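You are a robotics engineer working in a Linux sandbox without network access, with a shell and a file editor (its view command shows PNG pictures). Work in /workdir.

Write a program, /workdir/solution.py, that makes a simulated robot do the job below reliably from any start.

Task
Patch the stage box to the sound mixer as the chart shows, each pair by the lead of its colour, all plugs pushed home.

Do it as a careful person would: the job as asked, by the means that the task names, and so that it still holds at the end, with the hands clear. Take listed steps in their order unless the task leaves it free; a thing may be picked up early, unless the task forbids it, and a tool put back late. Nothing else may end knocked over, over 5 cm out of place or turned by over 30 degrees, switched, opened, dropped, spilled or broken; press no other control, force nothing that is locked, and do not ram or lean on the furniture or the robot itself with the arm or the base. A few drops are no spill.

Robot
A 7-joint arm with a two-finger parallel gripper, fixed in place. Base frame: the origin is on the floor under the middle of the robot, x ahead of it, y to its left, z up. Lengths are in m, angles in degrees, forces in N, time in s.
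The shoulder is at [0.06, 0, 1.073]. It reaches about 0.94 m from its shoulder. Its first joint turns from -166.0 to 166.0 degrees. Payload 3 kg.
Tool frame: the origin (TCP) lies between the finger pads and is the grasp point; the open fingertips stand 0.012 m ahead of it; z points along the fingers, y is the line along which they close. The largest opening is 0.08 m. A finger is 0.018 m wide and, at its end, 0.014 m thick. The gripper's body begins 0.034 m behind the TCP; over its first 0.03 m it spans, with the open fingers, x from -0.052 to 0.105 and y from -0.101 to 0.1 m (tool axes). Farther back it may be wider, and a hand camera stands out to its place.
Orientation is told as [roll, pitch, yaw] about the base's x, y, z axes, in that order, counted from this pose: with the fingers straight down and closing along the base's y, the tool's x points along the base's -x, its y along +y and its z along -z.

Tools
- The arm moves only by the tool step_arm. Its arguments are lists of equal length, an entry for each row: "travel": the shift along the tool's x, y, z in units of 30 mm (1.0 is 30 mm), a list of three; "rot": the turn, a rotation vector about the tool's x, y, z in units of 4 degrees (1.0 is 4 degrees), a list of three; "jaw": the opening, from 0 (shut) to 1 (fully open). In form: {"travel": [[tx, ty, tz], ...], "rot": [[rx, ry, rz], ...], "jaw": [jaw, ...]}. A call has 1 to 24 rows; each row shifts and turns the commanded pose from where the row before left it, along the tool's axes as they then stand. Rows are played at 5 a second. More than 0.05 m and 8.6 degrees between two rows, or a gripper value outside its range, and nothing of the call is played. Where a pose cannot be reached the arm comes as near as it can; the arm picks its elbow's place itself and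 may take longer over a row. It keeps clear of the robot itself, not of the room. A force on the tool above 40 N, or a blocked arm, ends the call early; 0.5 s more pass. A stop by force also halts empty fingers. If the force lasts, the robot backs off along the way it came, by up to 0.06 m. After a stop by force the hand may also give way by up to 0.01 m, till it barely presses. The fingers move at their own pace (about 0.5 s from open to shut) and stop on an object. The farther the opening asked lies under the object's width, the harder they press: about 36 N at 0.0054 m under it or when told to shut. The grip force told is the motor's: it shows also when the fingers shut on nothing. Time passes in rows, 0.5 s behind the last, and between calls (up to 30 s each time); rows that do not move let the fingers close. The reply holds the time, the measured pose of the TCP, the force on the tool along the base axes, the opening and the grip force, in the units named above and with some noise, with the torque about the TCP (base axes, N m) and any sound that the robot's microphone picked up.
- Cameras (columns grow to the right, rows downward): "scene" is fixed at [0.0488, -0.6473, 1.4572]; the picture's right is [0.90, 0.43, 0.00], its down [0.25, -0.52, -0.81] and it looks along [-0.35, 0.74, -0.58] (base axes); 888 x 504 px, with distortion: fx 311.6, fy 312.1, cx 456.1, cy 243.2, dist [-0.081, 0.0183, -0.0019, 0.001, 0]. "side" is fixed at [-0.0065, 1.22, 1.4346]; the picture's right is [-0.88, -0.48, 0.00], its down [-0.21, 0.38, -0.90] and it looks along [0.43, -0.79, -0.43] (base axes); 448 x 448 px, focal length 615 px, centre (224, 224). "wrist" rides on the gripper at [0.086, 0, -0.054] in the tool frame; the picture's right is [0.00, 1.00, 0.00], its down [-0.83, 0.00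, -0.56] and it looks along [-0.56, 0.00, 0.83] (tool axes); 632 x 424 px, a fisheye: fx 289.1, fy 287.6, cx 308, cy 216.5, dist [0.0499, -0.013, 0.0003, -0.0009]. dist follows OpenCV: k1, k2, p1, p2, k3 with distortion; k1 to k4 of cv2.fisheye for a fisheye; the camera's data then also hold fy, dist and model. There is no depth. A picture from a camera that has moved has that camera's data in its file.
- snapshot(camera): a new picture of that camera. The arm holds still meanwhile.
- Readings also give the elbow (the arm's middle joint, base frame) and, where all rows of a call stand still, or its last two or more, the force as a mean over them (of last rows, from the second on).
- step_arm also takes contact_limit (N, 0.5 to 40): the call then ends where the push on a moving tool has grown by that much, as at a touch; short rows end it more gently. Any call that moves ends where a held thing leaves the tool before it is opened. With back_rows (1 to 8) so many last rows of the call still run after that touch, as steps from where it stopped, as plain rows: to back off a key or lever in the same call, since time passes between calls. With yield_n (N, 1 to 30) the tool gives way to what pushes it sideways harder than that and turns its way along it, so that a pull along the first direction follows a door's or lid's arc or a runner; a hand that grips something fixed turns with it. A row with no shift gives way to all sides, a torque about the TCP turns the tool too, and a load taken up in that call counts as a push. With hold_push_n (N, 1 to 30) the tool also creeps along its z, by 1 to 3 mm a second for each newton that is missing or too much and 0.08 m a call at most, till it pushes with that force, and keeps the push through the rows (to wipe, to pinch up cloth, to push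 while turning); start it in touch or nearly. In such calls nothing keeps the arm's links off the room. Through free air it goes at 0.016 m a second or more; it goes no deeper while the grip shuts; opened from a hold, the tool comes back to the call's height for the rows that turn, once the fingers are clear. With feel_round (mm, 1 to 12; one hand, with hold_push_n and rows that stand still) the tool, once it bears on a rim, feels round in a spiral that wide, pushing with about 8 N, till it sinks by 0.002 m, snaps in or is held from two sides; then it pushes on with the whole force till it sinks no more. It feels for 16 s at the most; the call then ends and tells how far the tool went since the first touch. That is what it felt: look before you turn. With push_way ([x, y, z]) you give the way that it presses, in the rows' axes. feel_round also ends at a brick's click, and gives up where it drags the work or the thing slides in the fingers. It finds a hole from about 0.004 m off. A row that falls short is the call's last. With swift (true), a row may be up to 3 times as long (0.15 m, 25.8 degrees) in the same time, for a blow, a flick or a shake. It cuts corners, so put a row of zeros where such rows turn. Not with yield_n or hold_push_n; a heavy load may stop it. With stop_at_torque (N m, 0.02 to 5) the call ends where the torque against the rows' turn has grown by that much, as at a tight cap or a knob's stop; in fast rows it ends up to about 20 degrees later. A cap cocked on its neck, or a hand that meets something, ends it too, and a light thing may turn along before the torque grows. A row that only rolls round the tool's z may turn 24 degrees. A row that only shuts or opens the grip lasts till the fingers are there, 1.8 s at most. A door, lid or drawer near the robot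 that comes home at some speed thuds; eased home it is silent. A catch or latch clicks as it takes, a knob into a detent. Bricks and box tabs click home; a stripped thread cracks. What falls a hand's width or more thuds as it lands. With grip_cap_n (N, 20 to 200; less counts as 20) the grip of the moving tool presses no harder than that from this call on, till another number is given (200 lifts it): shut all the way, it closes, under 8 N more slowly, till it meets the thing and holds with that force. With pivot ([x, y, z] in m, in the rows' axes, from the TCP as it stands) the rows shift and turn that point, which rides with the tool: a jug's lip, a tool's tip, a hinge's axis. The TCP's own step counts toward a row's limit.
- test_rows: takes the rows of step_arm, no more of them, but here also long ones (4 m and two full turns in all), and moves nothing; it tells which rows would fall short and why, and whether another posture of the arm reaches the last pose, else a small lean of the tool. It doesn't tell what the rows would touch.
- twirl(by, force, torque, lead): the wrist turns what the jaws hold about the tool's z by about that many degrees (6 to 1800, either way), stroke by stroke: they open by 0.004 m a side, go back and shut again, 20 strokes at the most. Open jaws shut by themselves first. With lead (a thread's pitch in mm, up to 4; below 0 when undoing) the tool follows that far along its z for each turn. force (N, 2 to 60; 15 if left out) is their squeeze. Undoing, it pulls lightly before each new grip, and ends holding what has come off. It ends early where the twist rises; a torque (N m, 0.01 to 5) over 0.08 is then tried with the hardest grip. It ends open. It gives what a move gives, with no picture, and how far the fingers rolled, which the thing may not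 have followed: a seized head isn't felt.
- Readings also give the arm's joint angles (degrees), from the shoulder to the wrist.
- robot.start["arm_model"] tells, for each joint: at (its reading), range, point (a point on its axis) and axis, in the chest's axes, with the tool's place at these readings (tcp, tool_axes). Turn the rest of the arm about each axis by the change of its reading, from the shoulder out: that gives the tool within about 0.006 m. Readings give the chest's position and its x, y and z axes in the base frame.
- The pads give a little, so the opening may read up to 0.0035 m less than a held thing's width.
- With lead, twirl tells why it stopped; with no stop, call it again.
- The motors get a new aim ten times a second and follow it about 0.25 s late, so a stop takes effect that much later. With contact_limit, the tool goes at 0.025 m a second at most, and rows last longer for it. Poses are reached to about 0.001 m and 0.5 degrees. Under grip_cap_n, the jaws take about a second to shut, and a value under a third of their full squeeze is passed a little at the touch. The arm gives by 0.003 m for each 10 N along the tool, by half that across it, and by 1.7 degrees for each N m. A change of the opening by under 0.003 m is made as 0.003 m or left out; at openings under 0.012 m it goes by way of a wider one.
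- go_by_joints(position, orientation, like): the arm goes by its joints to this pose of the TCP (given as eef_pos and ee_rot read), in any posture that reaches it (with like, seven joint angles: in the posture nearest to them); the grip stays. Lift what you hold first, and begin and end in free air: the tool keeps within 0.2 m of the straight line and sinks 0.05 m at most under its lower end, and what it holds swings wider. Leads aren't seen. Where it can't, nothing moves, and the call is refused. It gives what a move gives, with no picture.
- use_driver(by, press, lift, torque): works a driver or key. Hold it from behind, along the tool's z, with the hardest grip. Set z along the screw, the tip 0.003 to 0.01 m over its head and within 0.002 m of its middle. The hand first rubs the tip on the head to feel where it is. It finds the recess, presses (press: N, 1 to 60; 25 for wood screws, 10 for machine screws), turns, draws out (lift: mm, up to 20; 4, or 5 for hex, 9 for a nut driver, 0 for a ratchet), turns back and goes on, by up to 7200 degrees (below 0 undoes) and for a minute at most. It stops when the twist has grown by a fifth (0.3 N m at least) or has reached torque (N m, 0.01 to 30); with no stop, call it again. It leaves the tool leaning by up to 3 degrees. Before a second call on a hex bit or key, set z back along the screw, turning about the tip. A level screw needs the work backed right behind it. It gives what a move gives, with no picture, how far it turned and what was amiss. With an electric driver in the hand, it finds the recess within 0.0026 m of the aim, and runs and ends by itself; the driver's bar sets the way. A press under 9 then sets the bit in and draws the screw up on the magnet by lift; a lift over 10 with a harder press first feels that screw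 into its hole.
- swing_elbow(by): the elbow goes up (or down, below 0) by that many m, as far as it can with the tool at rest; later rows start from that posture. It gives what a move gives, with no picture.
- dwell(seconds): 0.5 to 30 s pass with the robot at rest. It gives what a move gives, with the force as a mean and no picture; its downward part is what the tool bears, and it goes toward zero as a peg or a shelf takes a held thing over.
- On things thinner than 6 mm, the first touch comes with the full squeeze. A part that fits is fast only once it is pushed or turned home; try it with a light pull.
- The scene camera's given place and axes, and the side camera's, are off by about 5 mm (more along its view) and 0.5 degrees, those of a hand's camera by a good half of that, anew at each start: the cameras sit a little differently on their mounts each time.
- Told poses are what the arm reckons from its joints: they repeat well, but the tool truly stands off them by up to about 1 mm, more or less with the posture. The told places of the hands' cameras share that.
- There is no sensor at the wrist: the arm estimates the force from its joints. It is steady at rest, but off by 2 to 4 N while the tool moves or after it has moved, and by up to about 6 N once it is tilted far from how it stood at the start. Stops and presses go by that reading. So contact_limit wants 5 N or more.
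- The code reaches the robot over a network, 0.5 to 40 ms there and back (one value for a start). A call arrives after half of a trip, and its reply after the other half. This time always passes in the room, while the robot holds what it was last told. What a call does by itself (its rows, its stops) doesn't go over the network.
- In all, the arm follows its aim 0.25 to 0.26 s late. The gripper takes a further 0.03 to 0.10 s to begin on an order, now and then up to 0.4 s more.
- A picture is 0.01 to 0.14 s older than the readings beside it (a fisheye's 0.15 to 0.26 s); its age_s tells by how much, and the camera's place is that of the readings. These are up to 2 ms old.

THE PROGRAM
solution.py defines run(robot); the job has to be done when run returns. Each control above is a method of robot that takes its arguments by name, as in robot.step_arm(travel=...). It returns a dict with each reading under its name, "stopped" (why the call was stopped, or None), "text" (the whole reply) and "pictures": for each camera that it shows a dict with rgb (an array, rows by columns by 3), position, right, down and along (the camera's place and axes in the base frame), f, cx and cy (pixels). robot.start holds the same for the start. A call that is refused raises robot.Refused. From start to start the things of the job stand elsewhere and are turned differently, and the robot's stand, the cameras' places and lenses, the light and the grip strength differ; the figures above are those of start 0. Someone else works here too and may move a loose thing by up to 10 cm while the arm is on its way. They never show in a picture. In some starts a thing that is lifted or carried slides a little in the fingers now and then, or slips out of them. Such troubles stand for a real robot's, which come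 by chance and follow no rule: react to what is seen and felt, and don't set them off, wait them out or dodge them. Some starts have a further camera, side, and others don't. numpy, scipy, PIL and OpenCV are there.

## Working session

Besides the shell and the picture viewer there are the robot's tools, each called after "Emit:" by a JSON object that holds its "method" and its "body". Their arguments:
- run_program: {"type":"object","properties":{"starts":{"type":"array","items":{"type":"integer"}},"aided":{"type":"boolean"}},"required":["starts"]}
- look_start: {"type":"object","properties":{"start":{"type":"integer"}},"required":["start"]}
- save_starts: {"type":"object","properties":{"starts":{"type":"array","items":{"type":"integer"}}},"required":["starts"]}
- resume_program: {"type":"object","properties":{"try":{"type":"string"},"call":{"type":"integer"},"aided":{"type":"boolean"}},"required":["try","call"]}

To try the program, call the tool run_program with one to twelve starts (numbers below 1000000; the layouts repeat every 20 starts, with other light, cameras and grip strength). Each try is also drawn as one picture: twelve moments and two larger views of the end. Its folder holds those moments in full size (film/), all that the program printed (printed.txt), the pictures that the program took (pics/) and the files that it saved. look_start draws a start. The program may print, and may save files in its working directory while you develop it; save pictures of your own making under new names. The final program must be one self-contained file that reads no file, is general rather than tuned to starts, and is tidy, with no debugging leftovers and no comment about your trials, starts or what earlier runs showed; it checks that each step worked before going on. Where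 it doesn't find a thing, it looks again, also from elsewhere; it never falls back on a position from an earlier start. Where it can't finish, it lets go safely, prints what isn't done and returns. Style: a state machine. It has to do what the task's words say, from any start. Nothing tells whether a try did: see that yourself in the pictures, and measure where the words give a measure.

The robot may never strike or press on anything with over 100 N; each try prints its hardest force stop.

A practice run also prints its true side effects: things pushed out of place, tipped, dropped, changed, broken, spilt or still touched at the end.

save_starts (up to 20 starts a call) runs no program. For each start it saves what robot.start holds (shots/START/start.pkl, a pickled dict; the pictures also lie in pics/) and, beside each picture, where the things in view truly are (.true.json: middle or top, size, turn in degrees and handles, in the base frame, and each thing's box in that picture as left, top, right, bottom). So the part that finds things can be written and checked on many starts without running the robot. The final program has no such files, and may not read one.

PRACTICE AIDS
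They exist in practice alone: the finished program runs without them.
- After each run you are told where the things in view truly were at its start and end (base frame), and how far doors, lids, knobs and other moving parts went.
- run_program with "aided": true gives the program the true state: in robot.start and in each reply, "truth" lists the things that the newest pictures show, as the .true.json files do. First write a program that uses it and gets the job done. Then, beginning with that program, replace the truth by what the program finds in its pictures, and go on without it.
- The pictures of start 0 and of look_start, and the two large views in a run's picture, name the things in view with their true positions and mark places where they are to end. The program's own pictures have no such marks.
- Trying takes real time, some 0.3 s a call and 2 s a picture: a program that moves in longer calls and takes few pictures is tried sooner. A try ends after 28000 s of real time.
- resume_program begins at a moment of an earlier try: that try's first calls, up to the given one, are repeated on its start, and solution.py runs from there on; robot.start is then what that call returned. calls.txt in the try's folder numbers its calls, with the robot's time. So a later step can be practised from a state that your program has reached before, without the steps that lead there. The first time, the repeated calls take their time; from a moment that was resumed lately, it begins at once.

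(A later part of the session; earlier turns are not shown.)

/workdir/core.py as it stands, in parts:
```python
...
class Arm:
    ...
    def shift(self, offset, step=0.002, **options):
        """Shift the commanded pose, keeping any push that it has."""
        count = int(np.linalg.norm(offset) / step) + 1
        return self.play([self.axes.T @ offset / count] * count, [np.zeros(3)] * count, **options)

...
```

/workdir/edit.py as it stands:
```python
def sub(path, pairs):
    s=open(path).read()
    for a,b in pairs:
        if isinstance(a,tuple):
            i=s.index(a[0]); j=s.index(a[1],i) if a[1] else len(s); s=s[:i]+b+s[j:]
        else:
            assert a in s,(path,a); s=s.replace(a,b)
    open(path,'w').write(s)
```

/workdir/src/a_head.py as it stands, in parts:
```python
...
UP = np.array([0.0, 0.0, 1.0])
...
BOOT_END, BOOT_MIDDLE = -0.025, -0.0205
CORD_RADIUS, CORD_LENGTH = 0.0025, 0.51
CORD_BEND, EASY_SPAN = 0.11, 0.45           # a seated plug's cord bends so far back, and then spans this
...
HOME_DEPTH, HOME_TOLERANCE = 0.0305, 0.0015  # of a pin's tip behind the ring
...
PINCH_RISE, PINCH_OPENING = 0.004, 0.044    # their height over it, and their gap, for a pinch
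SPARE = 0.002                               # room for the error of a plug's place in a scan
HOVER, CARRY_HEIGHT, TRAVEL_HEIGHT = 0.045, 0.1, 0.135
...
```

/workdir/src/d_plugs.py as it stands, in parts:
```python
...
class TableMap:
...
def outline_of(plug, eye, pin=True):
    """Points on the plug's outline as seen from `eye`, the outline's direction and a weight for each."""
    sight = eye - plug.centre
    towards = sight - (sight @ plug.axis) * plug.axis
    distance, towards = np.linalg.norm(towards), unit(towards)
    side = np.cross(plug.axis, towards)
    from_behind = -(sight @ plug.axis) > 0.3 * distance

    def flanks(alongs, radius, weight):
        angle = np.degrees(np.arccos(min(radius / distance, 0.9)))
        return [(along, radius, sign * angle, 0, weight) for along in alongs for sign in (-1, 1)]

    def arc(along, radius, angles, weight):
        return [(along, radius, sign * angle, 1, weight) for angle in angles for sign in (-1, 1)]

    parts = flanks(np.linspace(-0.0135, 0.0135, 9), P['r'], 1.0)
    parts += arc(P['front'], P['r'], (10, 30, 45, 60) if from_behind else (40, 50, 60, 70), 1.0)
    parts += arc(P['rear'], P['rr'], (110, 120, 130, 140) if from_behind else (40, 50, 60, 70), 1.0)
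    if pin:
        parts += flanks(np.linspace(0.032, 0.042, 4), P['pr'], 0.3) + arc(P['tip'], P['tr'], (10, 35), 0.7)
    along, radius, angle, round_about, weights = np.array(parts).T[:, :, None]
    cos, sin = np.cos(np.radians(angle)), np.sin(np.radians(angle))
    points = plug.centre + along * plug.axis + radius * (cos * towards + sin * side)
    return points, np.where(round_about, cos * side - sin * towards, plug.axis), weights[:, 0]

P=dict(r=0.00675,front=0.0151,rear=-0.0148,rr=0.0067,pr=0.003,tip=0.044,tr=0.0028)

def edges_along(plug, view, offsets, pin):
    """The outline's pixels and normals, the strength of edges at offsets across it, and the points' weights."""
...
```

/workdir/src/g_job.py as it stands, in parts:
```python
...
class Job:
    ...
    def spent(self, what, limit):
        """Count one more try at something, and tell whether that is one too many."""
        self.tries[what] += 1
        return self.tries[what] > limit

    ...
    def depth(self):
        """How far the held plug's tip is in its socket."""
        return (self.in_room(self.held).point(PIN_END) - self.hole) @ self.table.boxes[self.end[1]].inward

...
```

```bash
cd /workdir && cat src/f_room.py src/z_debug.py
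```

```text
# --------------------------------------------------------------------------
# Room for the hand
# --------------------------------------------------------------------------

@dataclass
class Grasp:
    """A way to take a plug, with the plug as it will lie between the shut fingers."""
    plug: Plug
    pose: Pose
    opening: float
    room: float

    def fits(self, opening):
        """Whether the shut fingers' opening is that of this grasp."""
        return abs(opening - (0.03 if self.opening == PINCH_OPENING else 0.0125)) < 0.003

    def pose_for(self, laid):
        """The hand's pose that puts the plug in another place."""
        turn = laid.yaw - self.plug.yaw
        offset = Rotation.from_euler("z", turn, degrees=True).apply(self.pose.position - self.plug.centre)
        return replace(self.pose, position=laid.centre + offset, yaw=self.pose.yaw + turn)


@lru_cache(maxsize=None)
def hand_points(opening):
    """Points all over the underside of the hand, in the tool frame."""
    parts = [grid(*(np.linspace(low, high, int(abs(high - low) / 0.009) + 2) for low, high in part[:2]), [max(part[2])])
             for part in hand_parts(opening)]
    return np.concatenate(parts)


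def partner_of(end):
    return end[0], 1 - end[1]


def find_edge(views, front, beyond):
    """The table's front edge, as a box's face: the straightest step of colour, at least so far from `front`."""
    centre = front.middle - (beyond + 0.05) * front.inward - SOCKET_HEIGHT * UP
    sheet = Sheet(centre, front.right, -front.inward, 0.9, 0.34, 0.002)
    lines = [Box(front.middle - out * front.inward, front.yaw + turn)
             for out, turn in grid(beyond + np.arange(0, 0.15, 0.002), np.arange(-15, 15.1, 0.25))]
    cells = sheet.cells([line.middle + np.outer(np.linspace(-0.44, 0.44, 111), line.right) for line in lines])
    support = length = 0
    for view in views:
        image, covered = sheet.draw(view)
        image = np.log(cv2.medianBlur(image.astype(np.uint8), 9).astype(np.float32) + 25)
        step = np.linalg.norm(cv2.Sobel(image - blur(image, 3), cv2.CV_32F, 0, 1), axis=-1)
        seen = sample(cv2.erode(covered.astype(np.float32), disc(5)), cells)
        support += (np.tanh(sample(step, cells) / 0.3) * seen).sum(1)
        length += seen.sum(1)
    return lines[np.argmax(support / (length + 20))]


class Table:
    """What is known of the things on the table, and where that leaves room for the hand."""

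    def __init__(self, arm, boxes, marks):
        self.arm, self.boxes, self.marks = arm, boxes, marks
        self.front, self.surveyed = between(boxes), list(boxes)
        self.height = boxes[0].middle[2] - SOCKET_HEIGHT
        self.sockets = {}      # (colour, box number): socket number
        self.seated = set()    # those of these ends that are plugged in
        self.loose = {}        # end: the plug that is to go there
        self.maps = []         # of the latest scan
        self.edge = None       # the table's front edge

    def socket(self, end):
        return self.boxes[end[1]].socket(self.sockets[end])

    def seated_plug(self, end):
        inward = self.boxes[end[1]].inward
        return Plug(end[0], self.socket(end) + (HOME_DEPTH - PIN_END) * inward, inward)

    def steadiness(self, end):
        """The push on this end's socket that its box bears without sliding or turning."""
        lever = flat_distance(self.socket(end), self.boxes[end[1]].middle)
        return BOX_FRICTION / np.hypot(1, lever / FRICTION_RADIUS)

    def from_edge(self, point):
        return -self.edge.local(point)[..., 1]

    def slack(self, end):
        """How much cord is left over, and would shove the lead's other plug along, once this end is plugged in."""
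        other = self.loose.get(partner_of(end))
        return 0.0 if other is None else EASY_SPAN - flat_distance(self.seated_plug(end).point(-CORD_BEND), other.centre)

    def track_boxes(self, view):
        """Follow a box that is in view, since a push may shift it."""
        for number, box in enumerate(self.boxes):
            if abs(box.local(view.position)[0]) < 0.16:
                found = track_box(view, box, self.marks[number])
                ends = [0, SOCKETS - 1]
                if found is not None and np.linalg.norm(found.socket(ends) - box.socket(ends), axis=-1).max() > 0.001:
                    self.boxes[number] = found

    def hidden(self, view):
        """A mask of the pixels where the hand, a box or a seated plug hides the table."""
        edges = np.linspace(-BOX_LENGTH / 2, BOX_LENGTH / 2, 11)
        solids = [box.middle + grid(stretch, [0, BOX_DEPTH], [-SOCKET_HEIGHT, BOX_HEIGHT - SOCKET_HEIGHT])
                  @ [box.right, box.inward, UP] for box in self.boxes for stretch in zip(edges, edges[1:])]
        solids += [self.seated_plug(end).solid(BOOT_END, BARREL_HALF, BARREL_RADIUS + 0.001) for end in self.seated]
        return np.maximum(view.hand, view.cover(solids))

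    def map(self, view, centre, width, depth):
        centre = np.array([centre[0], centre[1], self.height + BARREL_RADIUS])
        return TableMap(view, Sheet(centre, self.front.right, -self.front.inward, width, depth, 0.001), self.hidden(view))

    def clearance(self, pose, opening, others):
        """The least gap between the hand and the things that it must not touch."""
        points = pose.position + hand_points(round(opening, 3)) @ pose.axes.T
        body = points[(points - pose.position) @ pose.axes[:, 2] < -0.02]
        gaps = [min(box.distance(points).min() for box in self.boxes) - 0.003,
                body[:, 2].min() - self.height - 2 * BARREL_RADIUS]
        spines = [plug.spine() for plug in others if flat_distance(plug.centre, pose.position) < 0.1]
        along = np.arange(BARREL_HALF, BOOT_END, -0.005)
        spines += [(self.seated_plug(end).point(along), np.where(along > -BARREL_HALF, 0.009, 0.006))
                   for end in self.seated if flat_distance(self.socket(end), pose.position) < 0.15]
        for centres, radii in spines:
            offsets = points[:, None] - centres
            offsets[..., 2] = np.maximum(offsets[..., 2], 0)
            gaps.append((np.linalg.norm(offsets, axis=-1) - radii).min())
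        return float(min(gaps))

    def lean_for(self, end):
        """The least lean at which the arm can push a plug into this socket with some stretch to spare."""
        box = self.boxes[end[1]]
        for lean in range(4, 16):
            if self.arm.reaches(Pose(self.socket(end) + 0.01 * UP, box.yaw, lean), 0.008):
                break
        return lean

    def others(self, plug):
        return [other for other in self.loose.values()
                if other.colour != plug.colour or flat_distance(other.centre, plug.centre) > 0.03]

    def best_grasp(self, ways, others, spare):
        """The first of some grasps that has ample room, or else the roomiest, or None."""
        best = None
        for plug, pose, opening in ways:
            if self.arm.reaches(pose, 2 * spare):
                room = self.clearance(pose, opening, others)
                if best is None or room > best.room + 0.0005:
                    best = Grasp(plug, pose, opening, room)
                if room > 0.002 + spare:
                    break
        return best if best is not None and best.room > spare - 0.001 else None

    def side_grasp(self, plug, end, spare=0.0, others=None):
        """A grasp by the flanks with which the plug can be pushed into its socket, or None."""
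        side, lean = unit(np.cross(UP, plug.axis)), self.lean_for(end) + plug.slope

        def ways():
            for opening, aside, along in itertools.product((0.028, 0.024, 0.02), (0, -1, 1), (-0.002, -0.005, 0.001)):
                grip = plug.point(along) + aside * (opening / 2 - 0.0095) * side
                yield plug, Pose(grip + (FINGERTIP - DEEP_GRIP) * UP, plug.yaw, lean), opening

        return self.best_grasp(ways(), self.others(plug) if others is None else others, spare)

    def any_grasp(self, plug, spare=0.0):
        """A grasp that is good enough to move the plug: by the ends of its barrel or by its flanks, or None."""
        def stances(turn):
            if heading(plug.yaw + turn) @ self.front.inward < 0:
                turn += 180
            return [(turn, lean) for lean in (0, 10, 18, 24)] + [(turn + 180, lean) for lean in (0, -10, -20, -30)]

        def ways():
            for skew in (0, -10, 10, -20, 20):
                for aside, (turn, lean) in itertools.product((0, -0.003, 0.003), stances(90)):
                    pose = Pose(plug.centre + BARREL_HALF * abs(plug.axis[2]) * UP, plug.yaw + turn, lean).spun(skew)
                    across, closing, along = pose.axes.T
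                    squared = Plug(plug.colour, plug.centre, closing * np.sign(closing @ plug.axis))
                    yield squared, pose.shifted(aside * across - (FINGERTIP + PINCH_RISE) * along), PINCH_OPENING
                squared = Plug(plug.colour, plug.centre, heading(plug.yaw + skew))
                for turn, lean in stances(0):
                    pose = Pose(plug.centre, squared.yaw + turn, lean)
                    rise = FINGER_HALF_WIDTH * abs(pose.axes[2, 0]) - DEEP_GRIP
                    yield squared, pose.shifted(rise * UP - FINGERTIP * pose.axes[:, 2]), 0.027

        return self.best_grasp(ways(), self.others(plug), spare)

    def clutter(self, points):
        """How surely something lies at these points of the table, by the latest scan."""
        nearest = min(self.maps, key=lambda table_map: flat_distance(table_map.view.position, points.mean(0)))
        return sample(nearest.clutter, nearest.sheet.cells(points))

    def in_the_way(self, end):
        """The ends whose plugs this end's plug would shut in, or its cord would sweep against the box."""
        box, width = self.boxes[end[1]], 0.13 if partner_of(end) in self.seated else 0.075
        return [other for other, plug in self.loose.items() if other != end and box.distance(plug.centre) < 0.1
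                and np.abs((plug.spine()[0] - self.socket(end)) @ box.right).min() < width - 0.025]

    def awkwardness(self, laid, end, source, others):
        """How ill a place suits a plug whose cord comes from `source`, as a length."""
        from_boxes = min(box.distance(laid.centre) for box in self.boxes)
        own_socket = self.front.local(self.socket(end))[0]
        past_socket = np.sign(own_socket) * (self.front.local(laid.centre)[0] - own_socket)
        spine = laid.spine()[0]
        beside = laid.centre + grid([-0.008, 0, 0.008], np.linspace(-0.016, 0.016, 11)) @ [laid.axis, np.cross(UP, laid.axis)]
        cord = laid.centre + np.outer(np.arange(0.03, 0.2, 0.01), unit((source - laid.centre) * [1, 1, 0]))
        gap, cord_gap = 0.04, 0.03
        for other in others:
            gap = min(gap, np.linalg.norm(spine[:, None] - other.point([BOOT_END, 0, 0.02, PIN_END]), axis=-1).min())
            cord_gap = min(cord_gap, np.linalg.norm(cord - other.centre, axis=-1).min())
        return (0.15 * self.clutter(spine).mean() + 0.1 * self.clutter(beside).mean() - 4 * gap - 4 * cord_gap
                + 2 * max(0.15 - from_boxes, 0) + 2 * max(0.05 - self.from_edge(laid.centre), 0)
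                + 1.5 * max(0.02 - past_socket, 0))

    def free_place(self, end, grasp, draw_out):
        """The hand's pose for laying a plug where it can be taken by its flanks, or None.

        With `draw_out` the place is as far from the socket of the lead's other end
        as the cord will span; else the cord stays as taut as it is.
        """
        plug, partner, others = grasp.plug, partner_of(end), self.others(grasp.plug)
        bend = self.seated_plug(partner).point(-CORD_BEND)
        if partner in self.seated:
            source = bend
        else:
            source = self.loose[partner].centre if partner in self.loose else plug.point(-CORD_LENGTH)
        anchor, span = (bend, EASY_SPAN) if draw_out else (source, flat_distance(plug.centre, source))
        swing = 0.5 * np.clip(wrap(plug.yaw - yaw_of(plug.centre - source)), -40, 40)
        side = np.sign(self.front.local(self.socket(end))[0])
        places = []
        for across, from_edge in grid(np.arange(0.1, 0.431, 0.015), np.arange(0.025, 0.2, 0.005)):
            centre = self.edge.middle + side * across * self.edge.right + from_edge * self.edge.inward
            centre[2] = self.height + BARREL_RADIUS
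            pull = flat_distance(centre, anchor) - span
            if pull < max(EASY_SPAN - span, 0) + 0.06:
                laid = Plug(plug.colour, centre, heading(yaw_of(centre - source) + swing))
                cost = (0.5 * flat_distance(centre, plug.centre) + 0.5 * abs(from_edge - self.from_edge(plug.centre))
                        + (1 + draw_out) * abs(pull) + self.awkwardness(laid, end, source, others))
                places.append((cost, laid))
        best_places = [laid for _, laid in sorted(places, key=lambda place: place[0])[:80]]
        for springs, place, turn in itertools.product(((0, -12, 12), (0,)), best_places, (0, -15, 15, -30, 30)):
            laid = [Plug(place.colour, place.centre, heading(place.yaw + turn + spring)) for spring in springs]
            pose = grasp.pose_for(laid[0])
            if (self.arm.reaches(pose) and self.clearance(pose, grasp.opening, others) > 0.002
                    and all(self.side_grasp(each, end, SPARE, others) for each in laid)):
                return pose
        return None




# ---------------- debug only ----------------
import copy, pickle, time, traceback
np.set_printoptions(precision=4, suppress=True, linewidth=200)
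LOG = []; LINES = []
STOP_AFTER = None
RESUME = None
def say(*a): LINES.append(" ".join(str(x) for x in a))
def mm(v): return np.round(np.asarray(v) * 1000, 1).tolist()
_look = Arm.look
def look(self):
    v = _look(self); LOG.append(dict(reading={k: x for k, x in self.reading.items() if k not in ('pictures', 'text','truth')}, mount=self.mount_error.copy(), state=CUR[0], end=CUR[1], truth=TRUTH[0]))
    say(f"  pic {len(LOG)}"); return v
Arm.look = look
CUR = [None, None]; TRUTH = [None]; NCALL = [0]
_play = Arm.play
def play(self, travel, rot, **o):
    r = _play(self, travel, rot, **o); x = self.reading
    F = np.array(x['wrist_force'])
    if QUIET[0] is not None: QUIET[0].append(x); return r
    if r or 'grip_cap_n' in o or 'feel_round' in o or x.get('heard') or np.linalg.norm(F) > 8 or 'short' in x['text']:
        say(f"  call{NCALL[0]} t{x['t']:.0f} {o} F{x['wrist_force']} op{x['opening']} rot{x['ee_rot']} heard={x.get('heard')} stop={r}", 'SHORT' if 'short' in x['text'] else '')
    return r
Arm.play = play
_unt = Arm.untwist
def untwist(self):
    a = self.reading['joint angles']; t = self.reading['t']; _unt(self); say('  untwist', a, self.reading['joint angles'], round(self.reading['t'] - t, 1), self.reading['stopped'])
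Arm.untwist = untwist
_free = Table.free_place
def free_place(self, end, g, d):
    t = time.process_time(); p = _free(self, end, g, d)
    if CUR[0] != 'choose' or p is None: say('  place', end, d, f"grasp op{g.opening} yaw{wrap(g.pose.yaw - self.front.yaw):.0f} lean{g.pose.lean:.0f} roll{g.pose.roll:.0f} room{g.room*1000:.1f} ->", None if p is None else (mm(self.front.local(p.position)[:2]), round(wrap(p.yaw - self.front.yaw))), f"{time.process_time() - t:.1f}s")
    return p
Table.free_place = free_place
_fit = fit_plug
def fit_plug(g, view, slack, pin=True):
    p = _fit(g, view, slack, pin); side = unit(np.cross(UP, g.axis)); d = p.centre - g.centre
    say(f"  fit {p.colour} d{mm([d @ g.axis, d @ side, d[2]])} yaw{wrap(p.yaw - g.yaw):.1f} slope{p.slope:.1f} z{p.centre[2]:.4f} s{p.score:.2f}")
    LOG[-1].setdefault('fits', []).append((copy.deepcopy(g.__dict__), copy.deepcopy(p.__dict__), slack)); return p
_gap = Job.gap
def gap(self, end, view):
    d = _gap(self, end, view); say(f"  gap {end} {d if d is None else round(d * 1000, 1)} heard={self.arm.heard}"); return d
Job.gap = gap
_push = Job.ease_in
def ease_in(self, way, most):
    QUIET[0] = []; inward = self.table.boxes[self.end[1]].inward; p0 = self.arm.position; d0 = self.depth() if self.held else 0
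    r = _push(self, way, most); R = QUIET[0]; QUIET[0] = None
    say(f"  push from {d0 * 1000:.1f} way {way * 1000:.1f} most {most:.0f} stiff {r}:", ' '.join(f"{(np.array(x['eef_pos']) - p0) @ inward * 1000:.1f}/{-inward @ x['wrist_force']:.0f}{'*' if x.get('heard') else ''}" for x in R), 'grip', R[-1]['grip_force'] if R else '')
    return r
Job.ease_in = ease_in
_stroke = Arm.stroke
def stroke(self, d):
    p0 = self.position; r = _stroke(self, d); say(f"  stroke {(self.position - p0) @ d * 1000:.1f} heard={self.heard}"); return r
Arm.stroke = stroke
_desc = Job.descend
def descend(self, pose):
    r = _desc(self, pose); say(f"  descend {r} miss{mm((self.arm.position - pose.position) @ pose.axes)} F{self.arm.reading['wrist_force']}"); return r
Job.descend = descend
QUIET = [None]
_track = track_box
def track_box(view, box, marks):
    f = _track(view, box, marks); e = [0, 5]
    if f is None or np.abs(f.socket(e) - box.socket(e)).max() > 0.0007: say('  track', None if f is None else (mm(box.local(f.socket(e))[:, :2] - box.local(box.socket(e))[:, :2])))
    return f
class Rob:
    def __init__(s, r): s.r = r; s.start = r.start; s.Refused = r.Refused
    def __getattr__(s, n):
        f = getattr(s.r, n)
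        def g(**k):
            x = f(**k); NCALL[0] += 1
            if n == 'snapshot': TRUTH[0] = x.get('truth')
            return x
        return g
def run(robot):
    rob = Rob(robot); t0 = time.process_time(); short = []
    if RESUME:
        import base64, zlib
        S = pickle.loads(zlib.decompress(base64.b64decode(RESUME))); rob.start = {**S['start'], **robot.start}
    job = Job(rob)
    if RESUME:
        job.arm.mount_error = S['mount']; job.arm.shoulder = S['shoulder']
        T = job.table = Table(job.arm, [Box(*b) for b in S['boxes']], S['marks']); T.sockets = S['sockets']; T.seated = S['seated']; T.edge = Box(*S['edge'])
        job.home = set(T.seated); job.snapped = set(T.seated); job.look_round = lambda: job.scan
    def wrap_state(name):
        f = getattr(Job, name)
        def g(self):
            CUR[:] = name, self.end
            say(f"{name} {self.end if name not in ('scan', 'choose') else ''} call{NCALL[0]} t{self.arm.reading['t']:.0f}")
            n = f(self); T = self.table
            if name == 'survey_boxes' and T: say('  ', T.boxes, mm(self.arm.mount_error[:3]), np.degrees(self.arm.mount_error[3:]))
            if name == 'study_chart': say('  ', T.sockets)
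            if name == 'scan':
                if T.edge is not None and not hasattr(T,'said'): T.said = say('   edge', mm(T.front.local(T.edge.middle)[1]), T.edge.yaw)
                say('  ', ' '.join(f"{e[0][0]}{e[1]}:{p.score:.2f}({T.front.local(p.centre)[0]*1000:.0f},{T.front.local(p.centre)[1]*1000:.0f},{wrap(p.yaw-T.front.yaw):.0f})" for e, p in T.loose.items()))
            if name == 'aim' and self.held: say('  held', mm(self.held.centre), self.held.axis, 'hole', mm(self.hole - T.socket(self.end)) if hasattr(self, 'hole') else '')
            if T and LOG: LOG[-1]['table'] = dict(boxes=[(b.middle, b.yaw) for b in T.boxes], sockets=dict(T.sockets), seated=set(T.seated), loose={e: p.__dict__.copy() for e, p in T.loose.items()})
            if name in ('pick_up', 'move_aside', 'put_back', 'press') : short.append(f"{'dr' if name == 'move_aside' and self.draw_out else name[:2] if name != 'pick_up' else ''}{self.end[0][0]}{self.end[1]}" + ('' if n.__name__ == 'carry' or name != 'pick_up' else '!'))
            if STOP_AFTER and STOP_AFTER(name, self): return None
            return n
        g.__name__ = name
        setattr(Job, name, g)
    for name in STATES: 
        if hasattr(Job, name): wrap_state(name)
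    try: job.run()
    except Exception: say(traceback.format_exc()); print(traceback.format_exc()[-600:])
    print(' '.join(short), f"| pics {len(LOG)} calls {NCALL[0]} cpu {time.process_time() - t0:.0f}")
    pickle.dump(LOG, open('log.pkl', 'wb')); open('trace.txt', 'w').write("\n".join(LINES))
STATES = "look_round survey_boxes study_chart scan choose pick_up move_aside carry aim insert release check press inspect put_back let_go wind_up".split()
```

```bash
cd /workdir && cat src/g_job.py
```

```text
# --------------------------------------------------------------------------
# The job, as a state machine: each state does one step and returns the next
# --------------------------------------------------------------------------

class Job:
    def __init__(self, robot):
        self.arm = Arm(robot)
        self.table = None
        self.views = []           # of the boxes, while they are surveyed
        self.glimpse = None
        self.end = None           # the end that is being worked on: (colour, box number)
        self.grasp = None
        self.held = None          # the plug in the fingers, in the tool frame
        self.hole = None          # where the hole of its socket was seen
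        self.draw_out = False     # whether a plug is moved aside so as to take up its cord's slack
        self.proud = None         # how far a plug in its socket is from home
        self.snapped = set()      # the ends that were heard to snap in
        self.home = set()         # the ends that were home when last seen
        self.tries = Counter()

    def run(self):
        state = self.look_round
        while state is not None:
            try:
                state = state()
            except self.arm.robot.Refused as refusal:
                print("The robot refused a call:", refusal)
                state = self.wind_up if self.spent("refusals", 3) else self.let_go

    def spent(self, what, limit):
        """Count one more try at something, and tell whether that is one too many."""
        self.tries[what] += 1
        return self.tries[what] > limit

    # ---- moves that several states use

    def travel(self, pose, opening=None):
        """Take the empty hand to a pose, over everything that is on the table."""
        floor = (self.table.height if self.table else USUAL_TABLE_HEIGHT) + TRAVEL_HEIGHT
        if self.arm.position[2] < floor - 0.005:
            self.arm.move(self.arm.within_reach(self.arm.pose.at_height(floor)), step=0.025)
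        if opening is not None:
            self.arm.asked_opening = opening
        over = self.arm.within_reach(pose.at_height(max(floor, pose.position[2])))
        stopped = self.arm.move(over, step=0.045, turn=8)
        if not stopped and self.arm.is_twisted() and abs(pose.lean) < 25:
            self.arm.move(self.arm.within_reach(over.at_height(floor + 0.12)), step=0.045)
            self.arm.untwist()
            stopped = self.arm.move(over, step=0.045)
        return stopped or (self.arm.move(pose, step=0.025) if pose.position[2] < floor else None)

    def reach_over(self, pose, opening):
        """Like `travel`, but by the direct way if the hand is nearly there."""
        if flat_distance(self.arm.position, pose.position) > 0.06 or abs(wrap(self.arm.pose.yaw - pose.yaw)) > 35:
            return self.travel(pose, opening)
        self.arm.asked_opening = opening
        return self.arm.move(pose, step=0.015)

    def look_from(self, box, across, out, height, turn=0.0, lean=0.0):
        """A view from a place given in a box's own axes."""
        position = box.middle + across * box.right - out * box.inward + (height - SOCKET_HEIGHT) * UP
        self.travel(self.arm.within_reach(Pose(position, box.yaw + turn, lean)), FULL_OPENING)
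        self.arm.wait()
        return self.arm.look()

    def in_room(self, plug):
        """A plug given in the tool frame, in the base frame."""
        return Plug(plug.colour, self.arm.position + self.arm.axes @ plug.centre, self.arm.axes @ plug.axis, plug.score)

    def in_hand(self, plug):
        """A plug given in the base frame, in the tool frame."""
        return Plug(plug.colour, (plug.centre - self.arm.position) @ self.arm.axes, plug.axis @ self.arm.axes, plug.score)

    # ---- states: the boxes and the chart

    def look_round(self):
        """Look for the blue stage box, turning farther aside each time."""
        turns = (0, -45, 45, -90, 90, -20, 20, -135, 135)
        if self.spent("looks round", len(turns)):
            return self.wind_up
        ahead = yaw_of(np.array(self.arm.robot.start["eef_pos"]) - self.arm.shoulder)
        yaw = float(np.clip(ahead + turns[self.tries["looks round"] - 1], -150, 150))
        position = self.arm.shoulder + 0.5 * heading(yaw)
        for _ in range(2):
            self.arm.move(Pose(np.array([*position[:2], USUAL_TABLE_HEIGHT + 0.33]), yaw, 5), step=0.045, turn=8)
            self.glimpse = glimpse_stage_box(self.arm.look(), self.arm.shoulder)
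            if self.glimpse is None:
                return self.look_round
            yaw = yaw_of(self.glimpse.middle - self.arm.shoulder)
            position = self.arm.shoulder + heading(yaw) * np.clip(
                flat_distance(self.glimpse.middle, self.arm.shoulder) - 0.15, 0.35, 0.62)
        return self.survey_boxes

    def survey_boxes(self):
        """Measure both rows of sockets, and with them the camera's error on its mount."""
        self.views = [self.look_from(self.glimpse, 0, 0.13, 0.18, lean=30)]
        stage = find_row(self.views[0], self.glimpse)
        if stage is None:
            return self.look_round
        for side in (1, -1):
            guess = Box(stage.middle + side * 1.2 * BOX_LENGTH * stage.right, stage.yaw)
            self.views.append(self.look_from(guess, 0, 0.12, 0.16, lean=30))
            mixer = find_row(self.views[-1], guess)
            if mixer is not None:
                break
        else:
            return self.look_round
        from_above = []
        for box in (mixer, stage):
            for side in (1, -1):
                self.views.append(self.look_from(box, 0.03 * side, 0.06, 0.13, turn=32 * side, lean=20))
            from_above.insert(0, self.look_from(box, *OVERVIEW))
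        boxes = [stage, mixer]
        for search in (0.009, 0.005, 0.003):
            boxes, self.arm.mount_error, miss = calibrate(self.views + from_above, boxes, self.arm.mount_error, search)
        if miss > 0.7:
            self.arm.mount_error = np.zeros(6)
            return self.look_round
        self.table = Table(self.arm, boxes, [top_marks(view, box) for view, box in zip(from_above, boxes)])
        return self.study_chart

    def study_chart(self):
        """Read the chart against the labels on the boxes, from one place after another."""
        labels = [read_labels(self.views, box) for box in self.table.boxes]
        places = [(0, 0.0, 0.24, 0, 48), (0.06, -0.02, 0.27, 0, 44), (-0.06, -0.02, 0.27, 0, 44),
                  (0, 0.04, 0.22, 0, 52), (0.15, 0.0, 0.25, 0, 48), (-0.15, 0.0, 0.25, 0, 48)]
        for place in places:
            chart = read_chart(self.look_from(self.table.front, *place), self.table.boxes, labels)
            if chart is not None:
                self.table.sockets = {(colour, box): pair[box] for colour, pair in chart.items() for box in (0, 1)}
                return self.scan
        return self.look_round

    # ---- states: which plug is next

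    def pending(self):
        """The ends that are still to be plugged in, in the order of their turns.

        They go from the gap between the boxes outward, so that no plug is carried across a seated cord.
        Of two that are as far from the gap, the one nearer to the table's edge is made fast first.
        """
        table = self.table

        def turn(end):
            from_gap = np.argsort(np.argsort([flat_distance(table.boxes[end[1]].socket(index), table.front.middle)
                                              for index in range(SOCKETS)]))[table.sockets[end]]
            from_edge = table.from_edge(table.loose[end].centre) if table.edge and end in table.loose else 0.0
            return self.tries["failed", end] // 4, from_gap, from_edge

        return sorted((end for end in table.sockets if end not in table.seated and self.tries["failed", end] < 12), key=turn)

    def scan(self):
        """Find the loose plugs, with more views as long as the next one is missing."""
        table = self.table
        if not self.pending():
            return self.inspect
        near = np.sign(table.front.local(self.arm.position)[0]) or 1.0
        places = [(0.2 * near, 0.1, 0.2, 0, -15), (-0.2 * near, 0.1, 0.2, 0, -15), (-0.36 * near, 0.08, 0.2, 0, -15),
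                  (0, 0.1, 0.2, 0, -15), (0.36 * near, 0.08, 0.2, 0, -15),
                  (0.18 * near, 0.08, 0.14, 0, 10), (-0.18 * near, 0.08, 0.14, 0, 10),
                  (-0.16, 0.14, 0.2, 70, -15), (0.16, 0.14, 0.2, -70, -15)]
        table.maps, sightings = [], []
        for across, *stance in places:
            view = self.look_from(table.front, across, *stance)
            table.track_boxes(view)
            middle = table.front.middle + across * table.front.right - 0.14 * table.front.inward
            table.maps.append(table.map(view, middle, 0.56, 0.42))
            for plug in (plug for colour in COLOURS for plug in table.maps[-1].find_plugs(colour)):
                plug.score *= 1 - 0.5 * max(flat_distance(plug.centre, view.position) - 0.1, 0)
                sightings.append(plug)
            self.assign(sightings, 0.62)
            wanted = table.sockets if table.edge is None else self.pending()[:1]
            if len(table.maps) >= 2 and all(end in table.loose for end in wanted):
                break
        else:
            self.assign(sightings, 0.5)
        if table.edge is None:
            outermost = max([table.front.local(plug.centre)[1] for plug in table.loose.values()] + [0.15])
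            table.edge = find_edge([table_map.view for table_map in table.maps], table.front, outermost - 0.04)
        return self.choose

    def assign(self, sightings, least_score):
        """Pair the plugs that were seen with the ends that still need one."""
        table = self.table
        table.loose = {}
        for colour in COLOURS:
            ends = [(colour, box) for box in (0, 1) if (colour, box) not in table.seated]
            plugs = distinct(plug for plug in sightings if plug.colour == colour and plug.score > least_score)
            ways = np.array([[flat_distance(plug.centre, table.socket(end)) ** 2 for end in ends]
                             for plug in plugs[:len(ends)]])
            if ways.size:
                table.loose.update((ends[e], plugs[p]) for p, e in zip(*linear_sum_assignment(ways)))

    def choose(self):
        """Settle on a plug, and on whether it or another one must be moved aside first."""
        table, pending = self.table, self.pending()
        next_ends = [end for k, end in enumerate(pending) if all(earlier[1] != end[1] for earlier in pending[:k])]
        for end, choosy in [(end, True) for end in next_ends] + [(end, False) for end in pending]:
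            if end not in table.loose:
                continue
            chores = [(partner_of(end), True)] if table.slack(end) > 0.08 else []
            chores += [(other, False) for other in table.in_the_way(end)]
            chores = [chore for chore in chores if self.tries["chores", end, chore] < 3]
            for chore in chores:
                if self.plan_move(*chore):
                    self.tries["chores", end, chore] += 1
                    return self.move_aside
            if chores and choosy:
                continue
            grasp = table.side_grasp(table.loose[end], end, SPARE)
            if (grasp is None or self.tries["picks", end] >= 2) and self.plan_move(end, False):
                return self.move_aside
            if grasp is not None:
                self.end, self.grasp = end, grasp
                return self.pick_up
        return self.inspect if self.spent("idle scans", 3) else self.scan

    def plan_move(self, end, draw_out):
        """Get ready to move this end's plug aside.  Tells whether there is a grasp and a place for that."""
        self.end, self.draw_out = end, draw_out
        self.grasp = self.table.any_grasp(self.table.loose[end], SPARE / 2)
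        return self.grasp is not None and self.table.free_place(end, self.grasp, draw_out) is not None

    def failed(self, state):
        """Count a failure against the end in hand, and go on with a state."""
        self.tries["failed", self.end] += 1
        return state

    # ---- states: taking a plug

    def close_up(self, pose):
        """Measure the chosen plug from a pose over it: (the plug, a map of its surroundings), or None."""
        guess = self.table.loose[self.end]
        if self.travel(pose, self.grasp.opening):
            return None
        view = self.arm.look()
        near = self.table.map(view, guess.centre, 0.2, 0.2)
        plugs = [plug for plug in near.find_plugs(guess.colour)
                 if plug.score > 0.35 and flat_distance(plug.centre, guess.centre) < 0.025 and plug.axis @ guess.axis > 0.8]
        if not plugs:
            return None
        lying = fit_plug(plugs[0], view, np.array([0.002, 0.002, 1e-5, 6.0, 0.01]))
        raised = fit_plug(plugs[0], view, np.array([0.003, 0.003, 0.003, 6.0, 3.0]))
        return (raised if raised.centre[2] > lying.centre[2] + 0.0015 and raised.score > lying.score else lying), near

    def descend(self, pose):
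        """Lower the open fingers, gently at the last.  Tells whether they got there."""
        self.arm.move(pose.shifted(0.02 * UP), step=0.015)
        self.arm.move(pose, step=0.0025, contact_limit=9)
        return self.arm.is_at(pose)

    def pick_up(self):
        """Take the plug by its flanks, lift it and see how it sits in the fingers."""
        table, arm = self.table, self.arm
        self.tries["picks", self.end] += 1
        found = self.close_up(self.grasp.pose.shifted(HOVER * UP))
        grasp = found and table.side_grasp(found[0], self.end)
        if not grasp:
            return self.failed(self.scan)
        plug, near = found
        pose = grasp.pose
        reach = np.arange(0.0105, grasp.opening / 2 + 0.016, 0.001)
        swept = pose.position + grid(np.linspace(-0.01, 0.01, 9), [*-reach, *reach]) @ [plug.axis, pose.axes[:, 1]]
        if (sample(near.clutter, near.sheet.cells(swept)) > 0.6).mean() > 0.02:
            pose = pose.at_height(max(pose.position[2], table.height + FINGERTIP + 2 * CORD_RADIUS - 0.0003))
        self.grasp, arm.asked_opening = Grasp(plug, pose, grasp.opening, grasp.room), grasp.opening
        if not self.descend(pose):
            return self.failed(self.let_go)
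        centre = (plug.centre - arm.position) @ arm.axes * [1, 0, 1]
        self.held = Plug(plug.colour, centre, unit(plug.axis @ arm.axes * [1, 0, 1]))
        arm.grip(0.0, grip_cap_n=200)
        if not grasp.fits(arm.opening):
            return self.failed(self.let_go)
        stopped = arm.move(arm.within_reach(pose.at_height(table.height + CARRY_HEIGHT)), step=0.015)
        return self.failed(self.put_back) if stopped or not self.measure_held(arm.look()) else self.carry

    def measure_held(self, view):
        """Fit the plug in the fingers anew.  Tells whether it is there and sits well enough to be plugged in."""
        if not self.grasp.fits(self.arm.opening):
            return False
        guess = self.in_room(self.held)
        plug = fit_plug(guess, view, np.array([0.003, 0.0007, 0.0015, 1.0, 3.0]))
        self.held = self.in_hand(plug)
        return plug.score > 0.4 and self.held.centre[2] < FINGERTIP

    def move_aside(self):
        """Take the plug in any way that there is room for, and lay it where it can be taken by its flanks."""
        table, arm = self.table, self.arm
        over = table.loose[self.end].centre - 0.02 * table.front.inward + 0.07 * UP
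        found = self.close_up(arm.within_reach(Pose(over, table.front.yaw)))
        grasp = found and table.any_grasp(found[0])
        place = grasp and table.free_place(self.end, grasp, self.draw_out)
        if not place:
            return self.failed(self.scan)
        self.grasp = grasp
        if self.reach_over(grasp.pose.shifted(HOVER * UP), grasp.opening) or not self.descend(grasp.pose):
            return self.failed(self.let_go)
        arm.grip(0.0, grip_cap_n=20)
        high = table.height + 0.06
        clear = grasp.pose.shifted(0.03 * unit(place.position - grasp.pose.position)).at_height(high)
        if not grasp.fits(arm.opening) or arm.move(grasp.pose.shifted(0.008 * UP), clear, place.at_height(high),
                                                   place.shifted(0.015 * UP), step=0.012, turn=4):
            return self.failed(self.let_go)
        arm.move(place.shifted(0.001 * UP), step=0.003, contact_limit=7)
        self.tries["picks", self.end] = 0
        return self.failed(self.let_go) if self.spent(("moves", self.end), 2) else self.let_go

    # ---- states: plugging in

    def entry_pose(self, socket, gap):
        """The hand's pose with the held plug in line with a socket and its tip `gap` before it."""
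        axis, box = self.held.axis, self.table.boxes[self.end[1]]
        pose = Pose(socket - gap * box.inward, box.yaw - np.degrees(np.arcsin(axis[1])),
                    np.degrees(np.arctan2(axis[2], -axis[0])))
        return pose.shifted(-pose.axes @ self.held.point(PIN_END))

    def carry(self):
        """Bring the plug before its socket."""
        pose = self.entry_pose(self.table.socket(self.end), 0.027)
        if (self.arm.move(pose.at_height(self.table.height + CARRY_HEIGHT), step=0.02, turn=6)
                or self.arm.move(pose, step=0.005, contact_limit=12)):
            return self.failed(self.put_back)
        return self.aim

    def aim(self):
        """Measure the pin and the socket's ring in one picture, and put the tip before the hole."""
        arm, box = self.arm, self.table.boxes[self.end[1]]
        view = arm.look()
        if not self.measure_held(view):
            return self.failed(self.put_back)
        plug, socket = self.in_room(self.held), self.table.socket(self.end)
        hidden = np.maximum(view.fingers, view.cover([plug.solid(BOOT_END, BARREL_HALF, BARREL_RADIUS),
                                                      plug.solid(BARREL_HALF, PIN_END, PIN_RADIUS)]))
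        pixel = locate_ring(view, box, socket, 0.005, hidden)
        if pixel is None and self.tries["failed", self.end] == 0:
            return self.failed(self.put_back)
        self.hole = socket if pixel is None else view.hit(pixel, socket, box.inward)
        arm.move(self.entry_pose(self.hole, 0.008), step=0.008)
        arm.move(self.entry_pose(self.hole, 0.003))
        return self.insert

    def depth(self):
        """How far the held plug's tip is in its socket."""
        return (self.in_room(self.held).point(PIN_END) - self.hole) @ self.table.boxes[self.end[1]].inward

    def insert(self):
        """Enter the hole gently, feeling for it if need be, and push the plug in."""
        arm, inward = self.arm, self.table.boxes[self.end[1]].inward
        arm.heard = ""
        arm.shift((0.01 - self.depth()) * inward, step=0.001, contact_limit=12)
        if self.depth() < 0.004:
            arm.wait(3, hold_push_n=10, feel_round=4, push_way=(inward @ arm.axes).tolist())
        if self.depth() < 0.004:
            arm.shift(-0.03 * inward, step=0.005)
            return self.failed(self.put_back) if self.spent(("aims", self.end), 1) else self.aim
        arm.shift((HOME_DEPTH - 0.007 - self.depth()) * inward, step=0.002, contact_limit=15)
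        self.ease_in(HOME_DEPTH + 0.003 - self.depth(), self.table.steadiness(self.end) + 3)
        return self.release

    def ease_in(self, way, most):
        """Push on by small steps and stop soon after the snap, lest the box be shoved along.

        Tells whether the push grew to `most` before there was a snap.
        """
        arm, inward = self.arm, self.table.boxes[self.end[1]].inward
        start, steps_after_snap = arm.position, 0
        for _ in range(24):
            steps_after_snap += "snap" in arm.heard
            stopped = arm.opening < 0.006 or arm.shift(0.0012 * inward)
            push = -inward @ arm.reading["wrist_force"]
            if "snap" in arm.heard:
                self.snapped.add(self.end)
            elif push > most and not stopped:
                return True
            if stopped or steps_after_snap == 3 or (arm.position - start) @ inward > way or push > 32:
                break
        return False

    def release(self):
        """Open the fingers and draw them up."""
        self.arm.grip(0.022)
        self.held = None
        self.arm.move(self.arm.pose.shifted(0.025 * UP), step=0.015)
        return self.check

    def gap(self, end, view):
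        """How far a plug in its socket is from home, or None if it isn't seen there."""
        home = self.table.seated_plug(end)
        slack = np.array([0.003, 0.0007, 0.0005, 1.0, 0.5])
        plug = max((fit_plug(Plug(end[0], home.point(-proud), home.axis), view, slack, pin=False)
                    for proud in (0.002, 0.011, 0.02)), key=lambda plug: plug.score)
        return float((home.centre - plug.centre) @ home.axis) if plug.score > 0.6 else None

    def check(self):
        """See from above whether the plug is home; one that did not snap in may have pushed its box along."""
        arm, table, end = self.arm, self.table, self.end
        if end not in self.snapped:
            table.track_boxes(self.look_from(table.boxes[end[1]], *OVERVIEW))
        over = table.seated_plug(end).point(-0.01) + 0.065 * UP
        self.reach_over(arm.within_reach(Pose(over, table.boxes[end[1]].yaw, table.lean_for(end))), 0.022)
        self.proud = self.gap(end, arm.look())
        self.home.discard(end)
        if self.proud is None:
            table.seated.discard(end)
            self.snapped.discard(end)
            return self.failed(self.scan)
        table.seated.add(end)
        presses = self.tries["presses", end]
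        if end in self.snapped:
            is_home = self.proud < HOME_TOLERANCE * (2 if presses else 1)
        else:
            is_home = self.proud < HOME_TOLERANCE / 2 and presses >= 2
        if is_home:
            self.home.add(end)
        shoved = flat_distance(table.boxes[end[1]].middle, table.surveyed[end[1]].middle) > FARTHEST_SHOVE
        return self.scan if is_home or presses >= (2 if shoved else 5) else self.press

    def press(self):
        """Push a plug home by the back of its barrel, with the fingers nearly shut round its boot.

        A plug that is stiffer than its box is steady takes brisk strokes, against which the box's mass holds it.
        """
        arm, table = self.arm, self.table
        self.tries["presses", self.end] += 1
        home, lead_in = table.seated_plug(self.end), 0.004
        behind = home.point(-self.proud - BARREL_HALF - lead_in - FINGER_HALF_WIDTH)
        if self.descend(Pose(behind + (FINGERTIP - 0.007) * UP, home.yaw, table.lean_for(self.end))):
            arm.grip(0.0095)
            arm.heard = ""
            arm.shift((lead_in - 0.001) * home.axis)
            way, most = max(self.proud, 0) + 0.004, table.steadiness(self.end) - 2
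            for _ in range(2 if self.end not in self.snapped or self.proud > 2 * HOME_TOLERANCE else 0):
                if not self.ease_in(way, most) or arm.stroke(home.axis):
                    break
            else:
                self.ease_in(way, most + 5)
            arm.shift(-0.008 * home.axis, step=0.004)
        return self.release

    def inspect(self):
        """Look at every socket once more, as one lead may have tugged at another."""
        table = self.table
        for number, box in enumerate(table.boxes):
            table.track_boxes(self.look_from(box, *OVERVIEW))
            for half in (-1, 1):
                view = self.look_from(table.boxes[number], 0.06 * half, 0.025, TRAVEL_HEIGHT, lean=4)
                for end in sorted(table.seated):
                    if end[1] == number and (table.sockets[end] - (SOCKETS - 1) / 2) * half > 0:
                        gap = self.gap(end, view)
                        if (gap is None or gap > HOME_TOLERANCE) and not self.spent(("doubts", end), 2):
                            self.end = end
                            return self.check
        return self.wind_up

    # ---- states: when a step has failed, and the end

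    def put_back(self):
        """Lay a held plug on the table."""
        arm = self.arm
        if arm.opening > 0.004 and self.held is not None:
            pose = self.grasp.pose
            if not arm.move(arm.pose.at_height(self.table.height + CARRY_HEIGHT),
                            pose.at_height(self.table.height + CARRY_HEIGHT), pose.shifted(0.02 * UP), step=0.02):
                arm.move(pose.shifted(0.003 * UP), step=0.003, contact_limit=7)
        return self.let_go

    def let_go(self):
        """Open the fingers a little and draw them up."""
        arm = self.arm
        arm.grip(max(arm.opening + 0.012, 0.026) if arm.asked_opening == 0 else arm.asked_opening)
        arm.move(arm.within_reach(arm.pose.shifted(0.04 * UP)), step=0.012)
        self.held = None
        return self.scan if self.table is not None and self.table.sockets else self.look_round

    def wind_up(self):
        """Take the hand clear, and tell what isn't done."""
        if self.table is not None:
            front = self.table.front
            self.travel(Pose(front.middle - 0.16 * front.inward + 0.22 * UP, front.yaw), FULL_OPENING)
        if self.table is None or not self.table.sockets:
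            print("Not done: no lead is plugged in, as the boxes or the chart could not be made out.")
        elif len(self.home) == len(self.table.sockets):
            print("All leads are plugged in as the chart shows.")
        else:
            for colour, box in sorted(set(self.table.sockets) - self.home):
                print(f"Not done: the {colour} lead is not home in the {('stage box', 'mixer')[box]}.")
        return None


def run(robot):
    Job(robot).run()
```

```bash
cd /workdir && cat > /tmp/e1.py <<'EOF'
from edit import sub
sub('src/g_job.py',[
("""        arm.shift((HOME_DEPTH - 0.007 - self.depth()) * inward, step=0.002, contact_limit=15)
""","""        arm.shift((HOME_DEPTH - 0.007 - self.depth()) * inward + SAG * UP, step=0.002, contact_limit=15)
"""),
("""                        if (gap is None or gap > HOME_TOLERANCE) and not self.spent(("doubts", end), 2):
                            self.end = end
                            return self.check
""","""                        if gap is None or gap > HOME_TOLERANCE:
                            if not self.spent(("doubts", end), 2):
                                self.end = end
                                return self.check
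                            if gap is None or gap > 2 * HOME_TOLERANCE:
                                self.home.discard(end)
"""),
])
sub('src/a_head.py',[
("""SPARE = 0.002 ""","""SAG = 0.0006                                # by how much a pin that has entered its hole is raised
SPARE = 0.002 """),
("""CORD_RADIUS, CORD_LENGTH""","""SEEN_BARREL = (-0.0148, 0.0151, 0.00675)    # its back, front and radius, as their edges show in a picture
SEEN_PIN = (0.044, 0.003)                   # the same for its tip and radius
CORD_RADIUS, CORD_LENGTH"""),
])
sub('src/d_plugs.py',[
("""    parts = flanks(np.linspace(-0.0135, 0.0135, 9), P['r'], 1.0)
    parts += arc(P['front'], P['r'], (10, 30, 45, 60) if from_behind else (40, 50, 60, 70), 1.0)
    parts += arc(P['rear'], P['rr'], (110, 120, 130, 140) if from_behind else (40, 50, 60, 70), 1.0)
    if pin:
        parts += flanks(np.linspace(0.032, 0.042, 4), P['pr'], 0.3) + arc(P['tip'], P['tr'], (10, 35), 0.7)
""","""    (back, front, barrel), (tip, shank) = SEEN_BARREL, SEEN_PIN
    parts = flanks(np.linspace(-0.0135, 0.0135, 9), barrel, 1.0)
    parts += arc(front, barrel, (10, 30, 45, 60) if from_behind else (40, 50, 60, 70), 1.0)
    parts += arc(back, barrel, (110, 120, 130, 140) if from_behind else (40, 50, 60, 70), 1.0)
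    if pin:
        parts += flanks(np.linspace(0.032, 0.042, 4), shank, 0.3) + arc(tip, 0.93 * shank, (10, 35), 0.7)
"""),
("""
P=dict(r=0.00675,front=0.0151,rear=-0.0148,rr=0.0067,pr=0.003,tip=0.044,tr=0.0028)
""","\n"),
])
EOF
PYTHONPATH=. python3 /tmp/e1.py && python3 mkres.py 014_start35 625 && cat tr.sh
```

```text
11 seated
#!/bin/bash
# compact trace: tr.sh RUN [from-line count]
grep -E "^(pick_up|move_aside|press|put_back|inspect|wind_up|Traceback)|^   [a-z][01]:|place|untwist|edge|SHORT|stop=stopped|track" runs/$1*/trace.txt | sed -E 's/:[01]\.[0-9]+\(/(/g; s/ call[0-9]+ t[0-9]+//; s/; the commanded.*//' | cut -c1-${2:-220}
```

Emit:
{"method": "resume_program", "body": {"try": "014_start35", "call": 625, "aided": true}}

```text
start 35: the program ran to its end; ended at 955 s after 105 calls; force stops 2, the hardest at 40 N; side effects: none; picture: runs/023_start35/film.png
truly, at the start (base frame, m): red lead middle [0.383, 0.578, 0.744]; red plug middle [0.211, 0.811, 0.747], turned -144.0 degrees; red plug middle [0.588, 0.376, 0.747], turned 52.0 degrees; yellow lead middle [0.415, 0.315, 0.743]; yellow plug middle [0.215, 0.526, 0.747], turned -138.0 degrees; yellow plug middle [0.615, 0.106, 0.747], turned 46.0 degrees; green lead middle [0.38, 0.586, 0.743]; green plug middle [0.165, 0.78, 0.747], turned -133.0 degrees; green plug middle [0.61, 0.411, 0.747], turned 58.0 degrees; blue lead middle [0.411, 0.428, 0.743]; blue plug middle [0.198, 0.625, 0.747], turned 78.0 degrees; blue plug middle [0.594, 0.206, 0.747], turned -154.0 degrees; white lead middle [0.506, 0.387, 0.743]; white plug middle [0.321, 0.61, 0.747], turned -140.0 degrees; white plug middle [0.693, 0.167, 0.747], turned 37.0 degrees; orange lead middle [0.333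, 0.435, 0.743]
truly, at the end (base frame, m): red lead middle [0.343, 0.536, 0.757]; red plug middle [0.309, 0.746, 0.78], turned 129.0 degrees; red plug middle [0.563, 0.49, 0.78], turned 127.0 degrees; yellow lead middle [0.329, 0.527, 0.76]; yellow plug middle [0.334, 0.715, 0.78], turned 126.0 degrees; yellow plug middle [0.539, 0.522, 0.78], turned 138.0 degrees; green lead middle [0.39, 0.473, 0.756]; green plug middle [0.359, 0.683, 0.78], turned -49.0 degrees; green plug middle [0.611, 0.426, 0.78], turned 137.0 degrees; blue lead middle [0.413, 0.439, 0.761]; blue plug middle [0.384, 0.652, 0.78], turned 100.0 degrees; blue plug middle [0.635, 0.394, 0.78], turned -56.0 degrees; white lead middle [0.415, 0.426, 0.756]; white plug middle [0.409, 0.621, 0.78], turned -49.0 degrees; white plug middle [0.587, 0.458, 0.78], turned -55.0 degrees; orange lead middle [0.444, 0.386, 0.758]
All leads are plugged in as the chart shows.
r0 prr0 prr0 | pics 17 calls 105 cpu 5
```

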